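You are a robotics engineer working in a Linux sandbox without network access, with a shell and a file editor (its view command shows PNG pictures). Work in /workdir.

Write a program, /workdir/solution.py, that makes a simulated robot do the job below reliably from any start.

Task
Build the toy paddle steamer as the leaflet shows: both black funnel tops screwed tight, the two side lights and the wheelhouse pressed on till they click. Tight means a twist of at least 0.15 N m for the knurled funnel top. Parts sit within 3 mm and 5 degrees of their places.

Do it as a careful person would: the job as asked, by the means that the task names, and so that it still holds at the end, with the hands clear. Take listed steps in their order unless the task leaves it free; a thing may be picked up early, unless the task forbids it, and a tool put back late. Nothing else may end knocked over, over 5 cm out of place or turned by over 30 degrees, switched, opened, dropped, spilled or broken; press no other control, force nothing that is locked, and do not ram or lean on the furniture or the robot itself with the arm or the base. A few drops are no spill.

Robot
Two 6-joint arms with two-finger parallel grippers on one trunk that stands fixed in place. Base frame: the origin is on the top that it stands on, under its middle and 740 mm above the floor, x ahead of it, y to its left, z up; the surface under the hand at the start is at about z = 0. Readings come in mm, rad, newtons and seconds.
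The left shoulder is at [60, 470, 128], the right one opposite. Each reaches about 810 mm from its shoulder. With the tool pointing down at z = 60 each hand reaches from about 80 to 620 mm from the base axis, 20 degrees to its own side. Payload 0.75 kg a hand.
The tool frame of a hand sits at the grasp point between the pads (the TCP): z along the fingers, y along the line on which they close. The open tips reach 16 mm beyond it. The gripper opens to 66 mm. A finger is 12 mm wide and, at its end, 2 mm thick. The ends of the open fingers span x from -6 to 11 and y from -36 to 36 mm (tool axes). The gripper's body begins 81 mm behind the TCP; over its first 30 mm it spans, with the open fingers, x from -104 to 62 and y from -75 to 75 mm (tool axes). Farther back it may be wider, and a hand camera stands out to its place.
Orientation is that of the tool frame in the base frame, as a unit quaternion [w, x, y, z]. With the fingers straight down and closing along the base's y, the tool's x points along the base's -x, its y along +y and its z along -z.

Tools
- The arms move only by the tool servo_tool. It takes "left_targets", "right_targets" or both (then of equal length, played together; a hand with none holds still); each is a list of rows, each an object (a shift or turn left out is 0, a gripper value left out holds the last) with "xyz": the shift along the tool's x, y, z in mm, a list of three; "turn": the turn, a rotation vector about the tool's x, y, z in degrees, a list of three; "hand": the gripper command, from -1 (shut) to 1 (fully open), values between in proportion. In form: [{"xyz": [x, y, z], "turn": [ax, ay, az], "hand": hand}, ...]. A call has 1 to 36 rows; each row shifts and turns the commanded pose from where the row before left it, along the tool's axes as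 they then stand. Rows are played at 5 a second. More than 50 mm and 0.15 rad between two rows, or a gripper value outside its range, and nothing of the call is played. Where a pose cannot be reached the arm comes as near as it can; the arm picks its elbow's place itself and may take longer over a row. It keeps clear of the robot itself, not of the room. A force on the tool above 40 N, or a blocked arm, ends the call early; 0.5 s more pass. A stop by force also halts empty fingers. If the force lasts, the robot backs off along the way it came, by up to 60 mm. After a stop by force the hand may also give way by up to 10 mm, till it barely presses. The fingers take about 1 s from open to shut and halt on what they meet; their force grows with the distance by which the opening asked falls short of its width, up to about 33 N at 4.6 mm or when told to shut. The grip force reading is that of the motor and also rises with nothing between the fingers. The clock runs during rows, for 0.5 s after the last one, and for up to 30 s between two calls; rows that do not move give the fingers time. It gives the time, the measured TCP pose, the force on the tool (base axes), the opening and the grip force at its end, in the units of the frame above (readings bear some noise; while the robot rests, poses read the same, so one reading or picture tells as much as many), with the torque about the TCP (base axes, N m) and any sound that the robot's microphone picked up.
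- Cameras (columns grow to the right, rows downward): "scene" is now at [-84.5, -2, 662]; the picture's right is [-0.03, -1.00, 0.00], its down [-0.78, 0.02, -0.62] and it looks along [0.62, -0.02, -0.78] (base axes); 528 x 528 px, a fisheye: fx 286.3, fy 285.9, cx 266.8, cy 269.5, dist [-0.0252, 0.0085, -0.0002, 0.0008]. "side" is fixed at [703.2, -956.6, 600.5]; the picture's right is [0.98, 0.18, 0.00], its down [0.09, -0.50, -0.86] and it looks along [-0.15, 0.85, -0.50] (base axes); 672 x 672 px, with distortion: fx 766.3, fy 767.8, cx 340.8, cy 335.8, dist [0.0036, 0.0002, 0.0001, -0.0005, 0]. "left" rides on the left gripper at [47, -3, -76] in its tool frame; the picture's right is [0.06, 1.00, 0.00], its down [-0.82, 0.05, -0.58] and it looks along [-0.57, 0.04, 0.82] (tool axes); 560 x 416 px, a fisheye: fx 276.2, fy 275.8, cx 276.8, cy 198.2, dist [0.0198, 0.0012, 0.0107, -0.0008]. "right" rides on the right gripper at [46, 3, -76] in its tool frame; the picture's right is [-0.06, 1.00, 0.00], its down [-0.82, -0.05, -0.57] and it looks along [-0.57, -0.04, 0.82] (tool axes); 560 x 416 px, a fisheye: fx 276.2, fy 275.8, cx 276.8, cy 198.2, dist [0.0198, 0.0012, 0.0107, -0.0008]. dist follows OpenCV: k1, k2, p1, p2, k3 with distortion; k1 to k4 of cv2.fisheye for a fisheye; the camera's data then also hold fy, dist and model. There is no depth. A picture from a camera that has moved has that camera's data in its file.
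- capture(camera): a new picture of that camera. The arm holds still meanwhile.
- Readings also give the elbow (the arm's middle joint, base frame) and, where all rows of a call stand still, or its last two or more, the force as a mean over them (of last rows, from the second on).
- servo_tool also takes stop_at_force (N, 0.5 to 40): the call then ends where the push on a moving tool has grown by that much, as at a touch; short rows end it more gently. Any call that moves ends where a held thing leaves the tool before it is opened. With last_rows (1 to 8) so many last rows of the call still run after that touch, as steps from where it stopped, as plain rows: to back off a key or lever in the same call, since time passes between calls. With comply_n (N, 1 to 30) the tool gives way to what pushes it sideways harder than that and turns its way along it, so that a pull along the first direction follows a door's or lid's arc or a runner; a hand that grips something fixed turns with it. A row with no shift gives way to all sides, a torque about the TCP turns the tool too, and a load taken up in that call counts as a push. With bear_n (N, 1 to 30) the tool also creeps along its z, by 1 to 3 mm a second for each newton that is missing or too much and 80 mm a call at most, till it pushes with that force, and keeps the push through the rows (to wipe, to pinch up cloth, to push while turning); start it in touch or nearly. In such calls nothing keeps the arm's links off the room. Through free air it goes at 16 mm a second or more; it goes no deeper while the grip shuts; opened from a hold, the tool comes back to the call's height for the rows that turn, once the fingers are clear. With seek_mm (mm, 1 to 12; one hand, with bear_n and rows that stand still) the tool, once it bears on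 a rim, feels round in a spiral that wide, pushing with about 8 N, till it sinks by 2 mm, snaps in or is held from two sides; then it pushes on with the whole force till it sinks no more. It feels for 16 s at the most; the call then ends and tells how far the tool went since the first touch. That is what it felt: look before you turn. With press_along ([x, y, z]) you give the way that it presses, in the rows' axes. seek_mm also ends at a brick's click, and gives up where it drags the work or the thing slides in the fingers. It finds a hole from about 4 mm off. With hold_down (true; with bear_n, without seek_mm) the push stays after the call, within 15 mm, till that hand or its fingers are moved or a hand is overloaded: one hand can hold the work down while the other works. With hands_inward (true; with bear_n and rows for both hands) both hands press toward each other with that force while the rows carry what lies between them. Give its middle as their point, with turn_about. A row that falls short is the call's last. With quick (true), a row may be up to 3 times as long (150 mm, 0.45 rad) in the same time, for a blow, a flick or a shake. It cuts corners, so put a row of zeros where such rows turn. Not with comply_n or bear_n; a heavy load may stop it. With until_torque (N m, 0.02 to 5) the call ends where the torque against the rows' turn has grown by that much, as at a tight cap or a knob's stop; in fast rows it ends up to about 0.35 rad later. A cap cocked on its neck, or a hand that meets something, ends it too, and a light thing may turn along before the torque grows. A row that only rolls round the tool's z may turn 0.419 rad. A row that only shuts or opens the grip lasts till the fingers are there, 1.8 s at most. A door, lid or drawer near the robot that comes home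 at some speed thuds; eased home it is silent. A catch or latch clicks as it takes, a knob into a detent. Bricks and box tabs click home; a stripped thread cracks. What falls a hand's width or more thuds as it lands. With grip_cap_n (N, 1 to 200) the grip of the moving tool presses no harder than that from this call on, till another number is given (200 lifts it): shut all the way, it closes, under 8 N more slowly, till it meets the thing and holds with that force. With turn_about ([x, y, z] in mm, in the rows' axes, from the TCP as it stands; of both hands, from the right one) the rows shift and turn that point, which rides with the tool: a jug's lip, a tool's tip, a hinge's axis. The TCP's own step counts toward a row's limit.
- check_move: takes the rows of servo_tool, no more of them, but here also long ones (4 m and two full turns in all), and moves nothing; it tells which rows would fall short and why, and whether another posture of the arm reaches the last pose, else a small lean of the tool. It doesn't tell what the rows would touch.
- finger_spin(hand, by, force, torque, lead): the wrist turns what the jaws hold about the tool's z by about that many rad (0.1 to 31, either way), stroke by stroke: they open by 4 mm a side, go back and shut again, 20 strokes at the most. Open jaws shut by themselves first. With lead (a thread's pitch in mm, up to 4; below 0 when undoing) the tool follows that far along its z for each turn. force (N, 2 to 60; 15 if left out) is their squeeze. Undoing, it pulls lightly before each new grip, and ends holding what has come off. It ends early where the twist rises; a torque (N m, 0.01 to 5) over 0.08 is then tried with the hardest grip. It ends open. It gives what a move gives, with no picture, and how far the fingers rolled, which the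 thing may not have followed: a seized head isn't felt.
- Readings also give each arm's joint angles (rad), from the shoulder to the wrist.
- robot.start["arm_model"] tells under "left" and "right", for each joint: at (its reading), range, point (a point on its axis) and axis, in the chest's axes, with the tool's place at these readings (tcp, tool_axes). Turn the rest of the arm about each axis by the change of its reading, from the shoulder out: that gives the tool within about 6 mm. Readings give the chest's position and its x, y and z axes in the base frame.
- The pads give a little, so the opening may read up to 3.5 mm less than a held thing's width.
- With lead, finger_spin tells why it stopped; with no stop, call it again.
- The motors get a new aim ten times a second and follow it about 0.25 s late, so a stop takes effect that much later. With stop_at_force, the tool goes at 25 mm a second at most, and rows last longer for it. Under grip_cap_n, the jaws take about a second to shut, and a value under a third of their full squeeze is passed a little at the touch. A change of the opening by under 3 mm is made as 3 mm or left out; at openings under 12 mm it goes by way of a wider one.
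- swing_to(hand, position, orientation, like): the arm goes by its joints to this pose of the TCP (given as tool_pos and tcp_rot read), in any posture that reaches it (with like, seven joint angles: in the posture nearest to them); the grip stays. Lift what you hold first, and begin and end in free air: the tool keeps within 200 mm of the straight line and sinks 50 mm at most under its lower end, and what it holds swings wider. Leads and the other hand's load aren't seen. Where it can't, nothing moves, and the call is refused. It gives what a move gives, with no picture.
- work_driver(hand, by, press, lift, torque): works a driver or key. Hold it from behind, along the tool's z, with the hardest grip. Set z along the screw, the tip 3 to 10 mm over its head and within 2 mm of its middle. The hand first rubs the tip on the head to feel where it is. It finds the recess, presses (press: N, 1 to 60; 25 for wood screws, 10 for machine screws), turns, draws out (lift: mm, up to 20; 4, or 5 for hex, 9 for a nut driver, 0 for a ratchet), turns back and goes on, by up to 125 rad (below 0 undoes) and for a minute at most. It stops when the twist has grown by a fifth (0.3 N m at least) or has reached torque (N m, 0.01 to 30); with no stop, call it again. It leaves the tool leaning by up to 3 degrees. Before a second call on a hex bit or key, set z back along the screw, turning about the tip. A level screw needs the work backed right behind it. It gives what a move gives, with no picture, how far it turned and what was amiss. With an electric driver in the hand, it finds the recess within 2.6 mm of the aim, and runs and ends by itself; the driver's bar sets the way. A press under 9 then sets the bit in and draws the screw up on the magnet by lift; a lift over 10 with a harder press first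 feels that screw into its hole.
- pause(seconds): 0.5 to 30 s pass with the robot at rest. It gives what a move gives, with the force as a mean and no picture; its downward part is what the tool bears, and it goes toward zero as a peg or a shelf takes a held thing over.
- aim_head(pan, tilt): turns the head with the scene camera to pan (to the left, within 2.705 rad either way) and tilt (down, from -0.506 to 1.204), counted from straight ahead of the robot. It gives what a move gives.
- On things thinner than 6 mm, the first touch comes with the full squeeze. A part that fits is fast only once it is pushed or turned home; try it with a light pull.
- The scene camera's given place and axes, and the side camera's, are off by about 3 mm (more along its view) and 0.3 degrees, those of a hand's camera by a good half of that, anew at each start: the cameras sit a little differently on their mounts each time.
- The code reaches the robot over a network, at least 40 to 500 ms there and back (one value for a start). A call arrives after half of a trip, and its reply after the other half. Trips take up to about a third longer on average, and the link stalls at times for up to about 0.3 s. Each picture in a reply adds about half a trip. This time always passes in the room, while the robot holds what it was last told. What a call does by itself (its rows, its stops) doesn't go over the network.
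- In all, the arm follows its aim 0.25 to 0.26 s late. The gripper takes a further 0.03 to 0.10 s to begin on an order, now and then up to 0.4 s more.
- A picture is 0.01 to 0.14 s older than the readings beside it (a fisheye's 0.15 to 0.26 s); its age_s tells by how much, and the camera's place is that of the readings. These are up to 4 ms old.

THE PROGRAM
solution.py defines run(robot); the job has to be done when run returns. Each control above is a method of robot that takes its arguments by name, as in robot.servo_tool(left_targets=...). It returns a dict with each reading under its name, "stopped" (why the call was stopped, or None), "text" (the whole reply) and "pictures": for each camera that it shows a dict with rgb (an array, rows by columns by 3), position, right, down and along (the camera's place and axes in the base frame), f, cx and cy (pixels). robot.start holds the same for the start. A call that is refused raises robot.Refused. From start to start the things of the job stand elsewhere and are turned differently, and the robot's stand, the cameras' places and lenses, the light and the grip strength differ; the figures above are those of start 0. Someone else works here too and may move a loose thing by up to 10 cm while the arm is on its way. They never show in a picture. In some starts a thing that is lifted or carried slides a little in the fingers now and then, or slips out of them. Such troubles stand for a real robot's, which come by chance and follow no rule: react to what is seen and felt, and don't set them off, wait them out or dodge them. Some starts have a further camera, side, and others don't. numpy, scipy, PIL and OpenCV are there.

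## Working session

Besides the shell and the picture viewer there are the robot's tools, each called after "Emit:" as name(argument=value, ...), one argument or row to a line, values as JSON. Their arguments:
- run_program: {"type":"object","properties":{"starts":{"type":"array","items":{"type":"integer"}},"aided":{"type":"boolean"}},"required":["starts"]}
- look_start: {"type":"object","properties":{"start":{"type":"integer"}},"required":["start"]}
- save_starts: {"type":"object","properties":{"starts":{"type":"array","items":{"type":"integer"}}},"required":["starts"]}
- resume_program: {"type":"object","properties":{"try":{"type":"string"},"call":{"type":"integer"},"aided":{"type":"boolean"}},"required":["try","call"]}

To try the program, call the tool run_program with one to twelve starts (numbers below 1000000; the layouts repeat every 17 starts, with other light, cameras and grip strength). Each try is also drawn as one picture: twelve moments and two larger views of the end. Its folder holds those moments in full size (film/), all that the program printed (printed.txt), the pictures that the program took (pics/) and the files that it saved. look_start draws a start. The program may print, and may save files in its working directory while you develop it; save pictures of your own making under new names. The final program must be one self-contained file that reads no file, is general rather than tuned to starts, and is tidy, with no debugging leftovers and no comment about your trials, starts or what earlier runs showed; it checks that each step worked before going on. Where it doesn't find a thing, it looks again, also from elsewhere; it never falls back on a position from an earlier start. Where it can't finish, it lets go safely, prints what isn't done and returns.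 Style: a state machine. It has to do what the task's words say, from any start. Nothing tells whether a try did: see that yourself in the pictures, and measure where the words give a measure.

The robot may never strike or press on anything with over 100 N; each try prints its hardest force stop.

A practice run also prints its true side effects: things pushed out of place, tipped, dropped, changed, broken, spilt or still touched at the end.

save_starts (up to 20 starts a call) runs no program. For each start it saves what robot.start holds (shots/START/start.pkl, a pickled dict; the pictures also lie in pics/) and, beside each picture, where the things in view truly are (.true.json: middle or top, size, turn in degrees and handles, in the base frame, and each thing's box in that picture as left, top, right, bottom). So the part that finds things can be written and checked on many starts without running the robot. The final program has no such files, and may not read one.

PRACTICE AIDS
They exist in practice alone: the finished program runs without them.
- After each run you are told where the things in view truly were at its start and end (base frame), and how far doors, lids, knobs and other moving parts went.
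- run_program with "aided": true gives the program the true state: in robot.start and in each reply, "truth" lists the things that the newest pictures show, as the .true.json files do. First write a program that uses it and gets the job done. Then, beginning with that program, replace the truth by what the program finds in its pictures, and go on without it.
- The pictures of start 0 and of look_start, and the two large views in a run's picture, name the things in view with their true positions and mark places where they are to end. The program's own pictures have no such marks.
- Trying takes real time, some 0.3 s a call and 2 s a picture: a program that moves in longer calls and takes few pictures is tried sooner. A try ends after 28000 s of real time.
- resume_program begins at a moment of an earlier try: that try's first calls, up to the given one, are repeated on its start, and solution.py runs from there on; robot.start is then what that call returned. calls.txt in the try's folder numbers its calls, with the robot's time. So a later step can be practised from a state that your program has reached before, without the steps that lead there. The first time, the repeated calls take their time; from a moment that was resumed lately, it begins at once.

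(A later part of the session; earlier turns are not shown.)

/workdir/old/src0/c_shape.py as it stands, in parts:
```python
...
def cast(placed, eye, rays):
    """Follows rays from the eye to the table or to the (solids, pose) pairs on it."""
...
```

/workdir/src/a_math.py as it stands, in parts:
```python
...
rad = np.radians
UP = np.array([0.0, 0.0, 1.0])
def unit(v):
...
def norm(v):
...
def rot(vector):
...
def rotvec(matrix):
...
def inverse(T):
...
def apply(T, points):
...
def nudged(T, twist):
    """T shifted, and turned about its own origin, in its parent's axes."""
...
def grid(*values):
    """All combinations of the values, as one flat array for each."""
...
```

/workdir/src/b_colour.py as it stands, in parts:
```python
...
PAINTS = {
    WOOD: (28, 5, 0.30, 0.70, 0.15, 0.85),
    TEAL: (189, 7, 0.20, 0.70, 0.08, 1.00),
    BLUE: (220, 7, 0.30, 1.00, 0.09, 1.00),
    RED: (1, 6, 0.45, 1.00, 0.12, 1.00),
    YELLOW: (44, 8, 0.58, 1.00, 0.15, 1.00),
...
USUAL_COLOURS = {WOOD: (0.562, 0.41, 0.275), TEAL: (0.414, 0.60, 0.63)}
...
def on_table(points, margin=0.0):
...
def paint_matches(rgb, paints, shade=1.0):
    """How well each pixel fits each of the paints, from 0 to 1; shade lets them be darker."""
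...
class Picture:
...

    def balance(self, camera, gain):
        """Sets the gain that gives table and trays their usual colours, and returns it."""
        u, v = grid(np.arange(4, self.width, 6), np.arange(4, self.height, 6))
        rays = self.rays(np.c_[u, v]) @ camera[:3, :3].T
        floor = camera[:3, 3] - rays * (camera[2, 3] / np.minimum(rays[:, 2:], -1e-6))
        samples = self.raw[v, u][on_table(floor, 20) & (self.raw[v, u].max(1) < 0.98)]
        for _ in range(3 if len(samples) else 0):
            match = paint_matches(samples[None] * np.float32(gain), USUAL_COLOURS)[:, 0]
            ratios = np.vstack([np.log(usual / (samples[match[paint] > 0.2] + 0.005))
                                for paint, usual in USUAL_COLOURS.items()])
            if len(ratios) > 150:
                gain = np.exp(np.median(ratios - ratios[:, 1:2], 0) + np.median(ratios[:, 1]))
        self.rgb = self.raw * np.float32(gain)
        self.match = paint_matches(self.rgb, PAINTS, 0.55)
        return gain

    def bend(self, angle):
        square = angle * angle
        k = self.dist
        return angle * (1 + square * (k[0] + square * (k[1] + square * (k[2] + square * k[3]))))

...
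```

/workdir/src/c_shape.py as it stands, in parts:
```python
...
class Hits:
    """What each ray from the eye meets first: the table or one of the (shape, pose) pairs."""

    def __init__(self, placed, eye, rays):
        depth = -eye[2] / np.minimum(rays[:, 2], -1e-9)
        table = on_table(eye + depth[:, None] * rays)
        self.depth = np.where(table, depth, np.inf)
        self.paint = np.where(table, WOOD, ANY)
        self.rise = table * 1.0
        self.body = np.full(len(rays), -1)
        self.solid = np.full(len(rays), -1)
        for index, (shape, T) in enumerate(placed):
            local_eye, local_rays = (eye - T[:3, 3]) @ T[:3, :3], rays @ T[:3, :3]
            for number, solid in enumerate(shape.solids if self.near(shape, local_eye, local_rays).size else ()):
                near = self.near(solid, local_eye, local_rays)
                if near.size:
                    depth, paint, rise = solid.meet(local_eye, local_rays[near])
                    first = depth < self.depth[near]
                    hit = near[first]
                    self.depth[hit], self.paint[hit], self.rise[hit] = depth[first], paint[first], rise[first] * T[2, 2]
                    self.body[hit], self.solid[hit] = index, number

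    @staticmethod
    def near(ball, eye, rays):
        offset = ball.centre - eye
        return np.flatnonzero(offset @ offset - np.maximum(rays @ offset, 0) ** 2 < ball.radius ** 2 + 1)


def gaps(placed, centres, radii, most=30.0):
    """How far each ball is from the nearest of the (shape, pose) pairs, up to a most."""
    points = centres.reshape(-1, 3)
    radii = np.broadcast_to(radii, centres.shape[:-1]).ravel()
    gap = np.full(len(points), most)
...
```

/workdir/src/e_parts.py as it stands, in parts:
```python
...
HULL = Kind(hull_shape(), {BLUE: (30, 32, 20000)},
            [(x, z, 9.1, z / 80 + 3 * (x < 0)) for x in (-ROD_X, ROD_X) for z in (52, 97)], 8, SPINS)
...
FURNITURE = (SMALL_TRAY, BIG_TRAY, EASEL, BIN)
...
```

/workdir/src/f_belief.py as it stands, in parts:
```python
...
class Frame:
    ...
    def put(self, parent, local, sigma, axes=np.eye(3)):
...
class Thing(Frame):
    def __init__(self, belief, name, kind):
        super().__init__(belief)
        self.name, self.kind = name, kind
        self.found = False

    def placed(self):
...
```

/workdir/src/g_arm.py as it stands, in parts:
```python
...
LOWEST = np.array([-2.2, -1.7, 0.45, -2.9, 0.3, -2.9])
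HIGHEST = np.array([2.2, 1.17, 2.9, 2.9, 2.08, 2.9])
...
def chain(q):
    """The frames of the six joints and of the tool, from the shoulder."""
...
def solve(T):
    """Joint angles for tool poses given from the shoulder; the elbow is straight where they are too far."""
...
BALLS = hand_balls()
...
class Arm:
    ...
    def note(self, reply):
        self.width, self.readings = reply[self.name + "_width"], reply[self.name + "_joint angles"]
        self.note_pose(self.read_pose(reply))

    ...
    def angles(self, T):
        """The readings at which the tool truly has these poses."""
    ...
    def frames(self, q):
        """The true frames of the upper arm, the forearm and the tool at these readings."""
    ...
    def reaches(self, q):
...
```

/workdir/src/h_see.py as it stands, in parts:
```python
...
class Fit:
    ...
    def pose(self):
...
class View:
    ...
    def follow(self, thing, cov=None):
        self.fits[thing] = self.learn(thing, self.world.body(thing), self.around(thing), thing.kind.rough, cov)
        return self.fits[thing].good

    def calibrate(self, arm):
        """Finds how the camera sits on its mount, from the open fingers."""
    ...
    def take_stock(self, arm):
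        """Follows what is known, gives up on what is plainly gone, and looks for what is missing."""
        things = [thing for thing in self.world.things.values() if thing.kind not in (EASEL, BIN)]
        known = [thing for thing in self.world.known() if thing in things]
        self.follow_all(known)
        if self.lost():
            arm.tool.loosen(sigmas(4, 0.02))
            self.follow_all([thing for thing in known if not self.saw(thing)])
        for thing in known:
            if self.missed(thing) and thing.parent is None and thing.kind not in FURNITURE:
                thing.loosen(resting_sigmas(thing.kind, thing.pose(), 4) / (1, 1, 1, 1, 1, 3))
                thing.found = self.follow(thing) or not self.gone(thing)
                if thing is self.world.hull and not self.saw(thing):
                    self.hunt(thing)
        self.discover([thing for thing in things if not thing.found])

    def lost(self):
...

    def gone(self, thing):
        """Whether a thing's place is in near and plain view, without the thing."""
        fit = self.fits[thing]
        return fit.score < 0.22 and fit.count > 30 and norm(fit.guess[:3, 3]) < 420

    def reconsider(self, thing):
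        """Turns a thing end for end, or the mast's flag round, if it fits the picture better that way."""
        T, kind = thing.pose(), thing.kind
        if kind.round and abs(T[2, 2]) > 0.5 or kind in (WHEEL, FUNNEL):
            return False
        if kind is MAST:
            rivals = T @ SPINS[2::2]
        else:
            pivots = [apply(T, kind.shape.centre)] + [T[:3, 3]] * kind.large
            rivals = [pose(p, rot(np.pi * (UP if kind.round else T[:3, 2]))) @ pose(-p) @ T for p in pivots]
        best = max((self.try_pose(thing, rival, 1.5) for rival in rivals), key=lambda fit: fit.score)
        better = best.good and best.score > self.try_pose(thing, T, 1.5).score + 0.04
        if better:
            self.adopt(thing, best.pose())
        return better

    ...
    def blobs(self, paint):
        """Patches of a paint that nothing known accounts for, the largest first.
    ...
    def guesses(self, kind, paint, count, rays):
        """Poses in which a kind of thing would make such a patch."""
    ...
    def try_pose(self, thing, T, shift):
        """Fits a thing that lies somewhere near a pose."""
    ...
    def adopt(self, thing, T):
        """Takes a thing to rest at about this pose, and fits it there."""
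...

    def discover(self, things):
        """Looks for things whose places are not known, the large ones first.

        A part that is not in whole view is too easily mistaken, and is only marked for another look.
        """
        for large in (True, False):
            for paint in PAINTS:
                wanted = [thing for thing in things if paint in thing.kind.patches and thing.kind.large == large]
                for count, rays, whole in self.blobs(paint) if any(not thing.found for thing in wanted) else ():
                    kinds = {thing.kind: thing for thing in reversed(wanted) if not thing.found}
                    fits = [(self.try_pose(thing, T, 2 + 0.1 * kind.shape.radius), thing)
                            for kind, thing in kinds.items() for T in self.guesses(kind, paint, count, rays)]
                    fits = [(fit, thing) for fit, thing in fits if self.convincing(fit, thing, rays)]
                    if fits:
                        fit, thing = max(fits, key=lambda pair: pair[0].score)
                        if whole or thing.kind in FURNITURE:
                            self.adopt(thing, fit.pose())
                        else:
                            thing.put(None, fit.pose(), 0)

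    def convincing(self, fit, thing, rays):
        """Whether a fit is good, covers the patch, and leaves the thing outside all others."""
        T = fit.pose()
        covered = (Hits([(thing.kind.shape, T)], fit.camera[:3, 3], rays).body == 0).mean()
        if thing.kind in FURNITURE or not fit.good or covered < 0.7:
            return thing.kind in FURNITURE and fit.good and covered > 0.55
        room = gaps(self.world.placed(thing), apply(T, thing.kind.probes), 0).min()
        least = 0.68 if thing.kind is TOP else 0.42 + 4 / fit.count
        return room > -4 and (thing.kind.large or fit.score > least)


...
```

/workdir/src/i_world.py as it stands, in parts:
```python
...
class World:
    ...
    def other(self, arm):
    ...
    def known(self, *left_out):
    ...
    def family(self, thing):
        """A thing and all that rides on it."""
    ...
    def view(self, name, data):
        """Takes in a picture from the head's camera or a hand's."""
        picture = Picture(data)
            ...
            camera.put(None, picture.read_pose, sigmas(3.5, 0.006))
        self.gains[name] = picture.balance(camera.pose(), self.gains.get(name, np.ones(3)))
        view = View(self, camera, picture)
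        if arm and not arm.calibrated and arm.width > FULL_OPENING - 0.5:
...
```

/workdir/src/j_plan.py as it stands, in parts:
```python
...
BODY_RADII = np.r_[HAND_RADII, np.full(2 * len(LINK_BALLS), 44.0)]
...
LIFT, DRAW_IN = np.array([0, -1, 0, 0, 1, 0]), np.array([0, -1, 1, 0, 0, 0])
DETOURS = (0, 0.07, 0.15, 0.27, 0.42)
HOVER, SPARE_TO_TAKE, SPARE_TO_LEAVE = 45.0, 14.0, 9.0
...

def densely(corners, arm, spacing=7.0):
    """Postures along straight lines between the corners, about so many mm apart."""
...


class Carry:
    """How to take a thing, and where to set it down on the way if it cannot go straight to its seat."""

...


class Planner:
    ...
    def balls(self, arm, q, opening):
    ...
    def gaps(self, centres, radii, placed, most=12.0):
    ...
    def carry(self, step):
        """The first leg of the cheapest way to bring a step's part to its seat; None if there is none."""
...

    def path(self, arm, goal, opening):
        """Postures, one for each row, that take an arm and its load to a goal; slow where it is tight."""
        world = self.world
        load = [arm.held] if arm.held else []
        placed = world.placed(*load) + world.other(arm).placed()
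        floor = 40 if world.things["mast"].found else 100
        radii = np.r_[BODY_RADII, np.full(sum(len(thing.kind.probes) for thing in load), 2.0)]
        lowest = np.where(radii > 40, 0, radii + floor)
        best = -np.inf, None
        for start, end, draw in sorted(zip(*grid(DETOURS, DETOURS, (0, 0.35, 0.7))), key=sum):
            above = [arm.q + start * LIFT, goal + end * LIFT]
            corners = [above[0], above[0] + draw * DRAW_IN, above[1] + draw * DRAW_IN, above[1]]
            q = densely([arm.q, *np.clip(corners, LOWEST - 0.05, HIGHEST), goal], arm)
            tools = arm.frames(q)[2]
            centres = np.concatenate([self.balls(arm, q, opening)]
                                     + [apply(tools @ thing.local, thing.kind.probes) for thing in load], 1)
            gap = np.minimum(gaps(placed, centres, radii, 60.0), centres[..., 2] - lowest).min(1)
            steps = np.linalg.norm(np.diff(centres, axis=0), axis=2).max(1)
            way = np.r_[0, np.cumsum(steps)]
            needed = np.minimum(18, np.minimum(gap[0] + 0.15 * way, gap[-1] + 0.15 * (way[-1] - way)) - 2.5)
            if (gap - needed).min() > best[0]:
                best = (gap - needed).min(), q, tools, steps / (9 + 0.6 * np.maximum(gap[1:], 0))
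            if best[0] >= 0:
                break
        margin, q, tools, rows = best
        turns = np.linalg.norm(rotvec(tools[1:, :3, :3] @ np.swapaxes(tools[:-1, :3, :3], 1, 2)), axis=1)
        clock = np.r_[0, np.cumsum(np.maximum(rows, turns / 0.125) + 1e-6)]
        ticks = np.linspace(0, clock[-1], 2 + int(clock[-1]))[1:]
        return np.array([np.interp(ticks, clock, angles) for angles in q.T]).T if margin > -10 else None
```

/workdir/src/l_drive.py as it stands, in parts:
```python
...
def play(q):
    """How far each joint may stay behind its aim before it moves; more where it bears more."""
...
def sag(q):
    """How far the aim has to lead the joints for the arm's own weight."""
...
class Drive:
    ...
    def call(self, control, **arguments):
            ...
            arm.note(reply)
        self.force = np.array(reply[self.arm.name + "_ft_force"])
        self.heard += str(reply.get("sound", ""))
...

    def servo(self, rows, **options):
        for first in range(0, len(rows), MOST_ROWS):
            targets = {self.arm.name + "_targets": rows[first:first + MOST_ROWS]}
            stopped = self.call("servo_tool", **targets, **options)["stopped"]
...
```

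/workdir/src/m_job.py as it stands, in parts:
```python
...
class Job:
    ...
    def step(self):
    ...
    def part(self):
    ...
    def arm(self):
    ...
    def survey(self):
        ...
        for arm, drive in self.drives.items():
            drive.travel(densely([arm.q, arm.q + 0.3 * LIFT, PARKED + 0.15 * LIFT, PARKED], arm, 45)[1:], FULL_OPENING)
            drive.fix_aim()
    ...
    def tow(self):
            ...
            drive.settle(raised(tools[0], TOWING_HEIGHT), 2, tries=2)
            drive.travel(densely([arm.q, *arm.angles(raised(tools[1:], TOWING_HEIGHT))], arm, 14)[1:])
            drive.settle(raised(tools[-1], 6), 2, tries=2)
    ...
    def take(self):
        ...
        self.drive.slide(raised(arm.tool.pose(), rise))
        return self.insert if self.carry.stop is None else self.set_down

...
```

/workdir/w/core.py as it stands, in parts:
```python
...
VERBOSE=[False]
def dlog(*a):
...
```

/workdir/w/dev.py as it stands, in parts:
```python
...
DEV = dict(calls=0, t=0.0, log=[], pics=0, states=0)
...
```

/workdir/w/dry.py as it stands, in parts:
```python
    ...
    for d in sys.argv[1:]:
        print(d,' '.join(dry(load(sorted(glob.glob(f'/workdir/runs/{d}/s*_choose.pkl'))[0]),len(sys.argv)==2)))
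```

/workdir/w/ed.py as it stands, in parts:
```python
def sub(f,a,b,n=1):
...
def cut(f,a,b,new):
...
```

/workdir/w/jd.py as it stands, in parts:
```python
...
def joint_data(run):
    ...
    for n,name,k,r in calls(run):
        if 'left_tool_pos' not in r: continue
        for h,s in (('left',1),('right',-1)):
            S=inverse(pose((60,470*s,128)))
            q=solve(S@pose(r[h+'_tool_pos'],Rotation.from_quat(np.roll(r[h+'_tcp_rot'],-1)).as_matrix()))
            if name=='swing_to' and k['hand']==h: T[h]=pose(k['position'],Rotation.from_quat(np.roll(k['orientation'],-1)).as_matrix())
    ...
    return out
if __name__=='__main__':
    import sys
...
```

```bash
cd /workdir/w; cat > e.py <<'E'
from ed import *
cut('b_colour.py','    def balance(','    def bend(','''    def cast(self, camera, gain):
        """The gain that gives table and trays their usual colours, and its weight; wood's glare misleads."""
        u, v = grid(np.arange(4, self.width, 6), np.arange(4, self.height, 6))
        rays = self.rays(np.c_[u, v]) @ camera[:3, :3].T
        floor = camera[:3, 3] - rays * (camera[2, 3] / np.minimum(rays[:, 2:], -1e-6))
        samples = self.raw[v, u][on_table(floor, 20) & (self.raw[v, u].max(1) < 0.98)]
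        weight = 0.001
        for _ in range(3 if len(samples) else 0):
            match = paint_matches(samples[None] * np.float32(gain), USUAL_COLOURS)[:, 0]
            wood, teal = (np.log(usual / (samples[match[paint] > 0.2] + 0.005)) for paint, usual in USUAL_COLOURS.items())
            teal = teal[teal[:, 1] < np.log(gain[1]) + 0.6]
            both = np.vstack([wood, teal])
            if len(both) > 150:
                tint, weight = (teal, 1) if len(teal) > 80 else (both, 0.1)
                gain = np.exp(np.median(tint - tint[:, 1:2], 0) + np.median(both[:, 1]))
        return gain, weight

    def balance(self, gain):
        self.rgb = self.raw * np.float32(gain)
        self.match = paint_matches(self.rgb, PAINTS, 0.55)

''')
sub('i_world.py','''        self.gains[name] = picture.balance(camera.pose(), self.gains.get(name, np.ones(3)))
''','''        gain, weight = self.gains.get(name, (np.ones(3), 0))
        new_gain, new_weight = picture.cast(camera.pose(), gain)
        self.gains[name] = gain + (new_gain - gain) * new_weight / (weight + new_weight), min(weight + new_weight, 8)
        picture.balance(self.gains[name][0])
''')
sub('f_belief.py','''        self.found = False
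''','''        self.found, self.trust = False, 0.0
''')
sub('h_see.py','''        return self.fits[thing].good

    def calibrate''','''        if self.near(self.fits[thing]):
            thing.trust += 0.5 * (self.fits[thing].score - thing.trust)
        return self.fits[thing].good

    def calibrate''')
cut('h_see.py','    def gone(','    def reconsider','''    @staticmethod
    def near(fit):
        """Whether a fit was made from near, and not at the picture's blurred rim."""
        return fit.count > 30 and norm(fit.guess[:3, 3]) < min(380, 1.5 * fit.guess[2, 3])

    def gone(self, thing):
        """Whether a thing's place is in plain view, without the thing."""
        return self.fits[thing].score < 0.22 and self.near(self.fits[thing])

''')
sub('h_see.py','''        self.discover([thing for thing in things if not thing.found])
''','''        if not all(thing.found for thing in things):
            self.discover([thing for thing in things if not thing.found or thing.parent is None and thing.trust < 0.68
                           and thing.kind not in FURNITURE + (HULL,)])
''')
cut('h_see.py','    def discover(','    def convincing','''    def discover(self, things):
        """Looks for things that are missing or in doubt, the large ones first.

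        A part that is not in whole view is too easily mistaken, and is only marked for another look.
        """
        for large in (True, False):
            for paint in PAINTS:
                wanted = [thing for thing in things if paint in thing.kind.patches and thing.kind.large == large]
                for count, rays, whole in self.blobs(paint) if wanted else ():
                    kinds = {thing.kind: thing for thing in sorted(wanted[::-1], key=lambda thing: -thing.found * thing.trust)
                             if whole and thing.kind not in FURNITURE + (HULL,) or not thing.found}
                    fits = [(self.try_pose(thing, T, 2 + 0.1 * kind.shape.radius), thing)
                            for kind, thing in kinds.items() for T in self.guesses(kind, paint, count, rays)]
                    fit, thing = max([(fit, thing) for fit, thing in fits if self.convincing(fit, thing, rays)],
                                     key=lambda pair: pair[0].score, default=(None, None))
                    if fit is None or thing.found and fit.score < thing.trust + 0.1:
                        continue
                    if thing.kind in FURNITURE + (HULL,) or whole and norm(fit.guess[:3, 3]) < 330 + 2 * thing.kind.shape.radius:
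                        self.adopt(thing, fit.pose())
                        thing.trust = fit.score
                    elif not thing.found:
                        thing.put(None, fit.pose(), 0)

''')
sub('h_see.py','if thing.kind in FURNITURE + (HULL,) or whole and norm','if thing.kind in FURNITURE or whole and norm')
sub('h_see.py','< 330 + 2 * thing.kind.shape.radius:','< 330 + 4 * thing.kind.shape.radius:')
sub('j_plan.py','DETOURS = (0, 0.07, 0.15, 0.27, 0.42)','''ASCENTS, DETOURS = (0, 35, 70, 110, 160), np.array([(0, 0), (0.15, 0), (0, 0.35), (0.2, 0.5), (0.4, 0.8)])''')
cut('j_plan.py','    def path(',None,'''    def path(self, arm, goal, opening):
        """Postures, one for each row, that take an arm and its load to a goal; slow where it is tight."""
        world = self.world
        load = [arm.held] if arm.held else []
        placed = world.placed(*load) + world.other(arm).placed()
        floor = 40 if world.things["mast"].found else 100
        radii = np.r_[BODY_RADII, np.full(sum(len(thing.kind.probes) for thing in load), 2.0)]
        lowest = np.where(radii > 40, 0, radii + floor)
        best = -np.inf, None
        for up, down, detour in sorted(zip(*grid(ASCENTS, ASCENTS, range(len(DETOURS)))), key=lambda k: np.dot(k, (1, 1, 60))):
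            up, down = (densely(ascent(arm, q, height)) for q, height in ((arm.q, up), (goal, down)))
            aside = np.clip(np.array([up[-1], down[-1]]) + DETOURS[detour] @ [LIFT, DRAW_IN], LOWEST - 0.05, HIGHEST)
            q = np.vstack([up, densely([up[-1], *aside, down[-1]]), down[::-1]])
            tools = arm.frames(q)[2]
            centres = np.concatenate([self.balls(arm, q, opening)]
                                     + [apply(tools @ thing.local, thing.kind.probes) for thing in load], 1)
            clear = gaps(placed, centres, radii, 60.0).min(1)
            gap = np.minimum(clear, (centres[..., 2] - lowest).min(1))
            steps = np.linalg.norm(np.diff(centres, axis=0), axis=2).max(1)
            way = np.r_[0, np.cumsum(steps)]
            needed = np.minimum(18, np.minimum(gap[0] + 0.15 * way, gap[-1] + 0.15 * (way[-1] - way)) - 2.5)
            upright = np.r_[:len(up), -len(down):0]
            needed[upright] = np.minimum(needed[upright], 4)
            margin = (gap - needed).min()
            if margin > best[0] and clear.min() > min(3, clear[0], clear[-1]) - 2.5:
                best = margin, q, tools, steps / (9 + 0.6 * np.maximum(gap[1:], 0))
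            if best[0] >= 0:
                break
        if best[0] < -12:
            return None
        _, q, tools, rows = best
        turns = np.linalg.norm(rotvec(tools[1:, :3, :3] @ np.swapaxes(tools[:-1, :3, :3], 1, 2)), axis=1)
        clock = np.r_[0, np.cumsum(np.maximum(rows, turns / 0.125) + 1e-6)]
        ticks = np.linspace(0, clock[-1], 2 + int(clock[-1]))[1:]
        return np.array([np.interp(ticks, clock, angles) for angles in q.T]).T
''')
sub('j_plan.py','def densely(corners, arm, spacing=7.0):','def densely(corners, spacing=7.0):')
sub('j_plan.py','''class Carry:''','''def ascent(arm, q, height):
    """Postures that raise the tool straight up, and lean it outward where the arm would not reach."""
    T = arm.frames(q)[2]
    axis = unit(np.cross(T[:3, 3] - arm.shoulder[:3, 3], UP))
    heights, leans = np.meshgrid(np.linspace(0, height, 1 + int(np.ceil(height / 15))), np.arange(0, 1, 0.02), indexing="ij")
    options = arm.angles(nudged(T, np.concatenate([heights[..., None] * UP, leans[..., None] * axis], -1)))
    able = options[..., 2] > min(0.7, q[2]) - 0.01
    postures = options[np.arange(len(options)), able.argmax(1)]
    return np.vstack([q, postures[arm.reaches(postures) & able.any(1)]])


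class Carry:''')
sub('m_job.py','PARKED], arm, 45)','PARKED], 45)')
sub('m_job.py','TOWING_HEIGHT))], arm, 14)','TOWING_HEIGHT))], 14)')
E
python e.py
cat > fake.py <<'E'
# offline rehearsal: kinematic robot, the surveyed world taken as true, no pictures, no contact
import os;os.environ['OPENBLAS_NUM_THREADS']='1'
from core import *
import core,sys,tempfile
class FakeView:
    def saw(s,t): return t.found
    def reconsider(s,t): return False
    def follow(s,t,*a): return True
    def __getattr__(s,n): return lambda *a,**k: True
class Fake:
    class Refused(Exception): pass
    def __init__(s,job):
        s.job=job;s.q={a.name:a.q.copy() for a in job.world.arms};s.T={a.name:chain(job.drives[a].aim)[6] for a in job.world.arms}
        s.w={'left':66,'right':66};s.t=0;s.hits={};s.state='';s.looks=0
    def rep(s):
        r=dict(stopped=None,text='',t=s.t);DEV['t']=s.t
        for a in s.job.world.arms:
            T=a.shoulder@chain(s.q[a.name])[6];h=a.name
            r.update({h+'_tool_pos':T[:3,3],h+'_tcp_rot':np.roll(Rotation.from_matrix(T[:3,:3]).as_quat(),1),h+'_width':s.w[h],h+'_joint angles':[0]*7,h+'_ft_force':[0,0,0],h+'_torque':[0,0,0]})
        return r
    def follow(s,a):
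        h=a.name;aim=solve(s.T[h]);c=aim-sag(aim);s.q[h]=np.clip(s.q[h],c-play(aim),c+play(aim))
        w=s.job.world
        if s.state in('press','screw'): return
        mine=w.family(s.job.carry.thing) if s.job.carry and s.state in('tow','take','release','insert','set_down') else []
        for th in w.known(*mine):
            g=gaps([th.placed()],s.job.planner.balls(a,s.q[h],s.w[h]),np.r_[BALLS[:,3],np.full(12,36)]).min()
            if g<-.5: k=(s.job.todo[0].part if s.job.todo else '',s.state,th.name);s.hits[k]=min(s.hits.get(k,0),round(g,1))
    def servo_tool(s,**k):
        for a in s.job.world.arms:
            for row in k.get(a.name+'_targets',[]):
                assert norm(row.get('xyz',[0]))<50 and norm(rad(row.get('turn',[0])))<(.15 if any(row.get('turn',[0,0])[:2]) else .419)
                s.T[a.name]=s.T[a.name]@pose(row.get('xyz',[0,0,0]),rot(rad(row.get('turn',[0,0,0]))));s.t+=.2
                if 'hand' in row:
                    assert abs(row['hand'])<=1
                    s.w[a.name]=max(33*(row['hand']+1),s.job.carry.width-1.5 if row['hand']==-1 else 0)
                s.follow(a)
        s.t+=.8;return s.rep()
    def swing_to(s,hand,position,orientation,like):
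        a=[a for a in s.job.world.arms if a.name==hand][0]
        s.T[hand]=inverse(a.shoulder)@pose(position,Rotation.from_quat(np.roll(orientation,-1)).as_matrix());s.follow(a);return s.rep()
    def pause(s,**k): s.t+=1;return s.rep()
    aim_head=pause
def rehearse(f):
    job=load(f);R=Fake(job);job.robot=R
    for d in job.drives.values(): d.robot=R;d.bias*=0
    def look(arm): R.t+=2;R.looks+=1;return FakeView()
    job.look=look;job.look_around=lambda:None
    def screw(): return job.release
    def press(): return job.release
    job.screw=screw;job.press=press
    state=job.choose;notes=[];t0=time.time()
    while state:
        R.state=state.__name__;dlog(R.state.upper(),job.todo[0].part if job.todo else '')
        if R.state=='tow': notes.append('T')
        if R.state=='set_down': notes.append('s')
        if R.state=='insert': notes.append('%s%s%.0f'%(job.step.part.replace('aft ','a').replace('fore ','f')[:3],job.arm.name[0].upper(),job.carry.cost))
        try: state=state()
        except Setback as e: notes.append('[%s: %s]'%(R.state,e));state=job.recover
    print(f.split('/')[-2],'t %.0f looks %d cpu %.0f'%(R.t,R.looks,time.time()-t0),' '.join(notes),R.hits or '',flush=True)
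if __name__=='__main__':
    if '-v' in sys.argv: core.VERBOSE[0]=True
    for d in sys.argv[1:]:
        if d!='-v': rehearse(d if d.endswith('pkl') else sorted(glob.glob(f'/workdir/runs/{d}/s*_choose.pkl'))[0])
E
python fake.py 010_start3 & python fake.py 010_start6; wait
```

```text
Traceback (most recent call last):
  File "/workdir/w/fake.py", line 64, in <module>
    if d!='-v': rehearse(d if d.endswith('pkl') else sorted(glob.glob(f'/workdir/runs/{d}/s*_choose.pkl'))[0])
                ~~~~~~~~^^^^^^^^^^^^^^^^^^^^^^^^^^^^^^^^^^^^^^^^^^^^^^^^^^^^^^^^^^^^^^^^^^^^^^^^^^^^^^^^^^^^^^
  File "/workdir/w/fake.py", line 58, in rehearse
    try: state=state()
               ~~~~~^^
  File "m_job.py", line 160, in tow
  File "m_job.py", line 190, in grasp
  File "m_job.py", line 65, in go_to
  File "m_job.py", line 52, in go
  File "m_job.py", line 60, in park
  File "m_job.py", line 53, in go
  File "j_plan.py", line 182, in path
  File "j_plan.py", line 182, in <genexpr>
  File "j_plan.py", line 46, in ascent
  File "a_math.py", line 85, in nudged
  File "a_math.py", line 39, in rot
  File "scipy/spatial/transform/_rotation.pyx", line 1280, in scipy.spatial.transform._rotation.Rotation.from_rotvec
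ValueError: Expected `rot_vec` to have shape (3,) or (N, 3), got (1, 50, 3)
Traceback (most recent call last):
  File "/workdir/w/fake.py", line 64, in <module>
    if d!='-v': rehearse(d if d.endswith('pkl') else sorted(glob.glob(f'/workdir/runs/{d}/s*_choose.pkl'))[0])
                ~~~~~~~~^^^^^^^^^^^^^^^^^^^^^^^^^^^^^^^^^^^^^^^^^^^^^^^^^^^^^^^^^^^^^^^^^^^^^^^^^^^^^^^^^^^^^^
  File "/workdir/w/fake.py", line 58, in rehearse
    try: state=state()
               ~~~~~^^
  File "m_job.py", line 160, in tow
  File "m_job.py", line 190, in grasp
  File "m_job.py", line 65, in go_to
  File "m_job.py", line 52, in go
  File "m_job.py", line 60, in park
  File "m_job.py", line 53, in go
  File "j_plan.py", line 182, in path
  File "j_plan.py", line 182, in <genexpr>
  File "j_plan.py", line 46, in ascent
  File "a_math.py", line 85, in nudged
  File "a_math.py", line 39, in rot
  File "scipy/spatial/transform/_rotation.pyx", line 1280, in scipy.spatial.transform._rotation.Rotation.from_rotvec
ValueError: Expected `rot_vec` to have shape (3,) or (N, 3), got (1, 50, 3)
```

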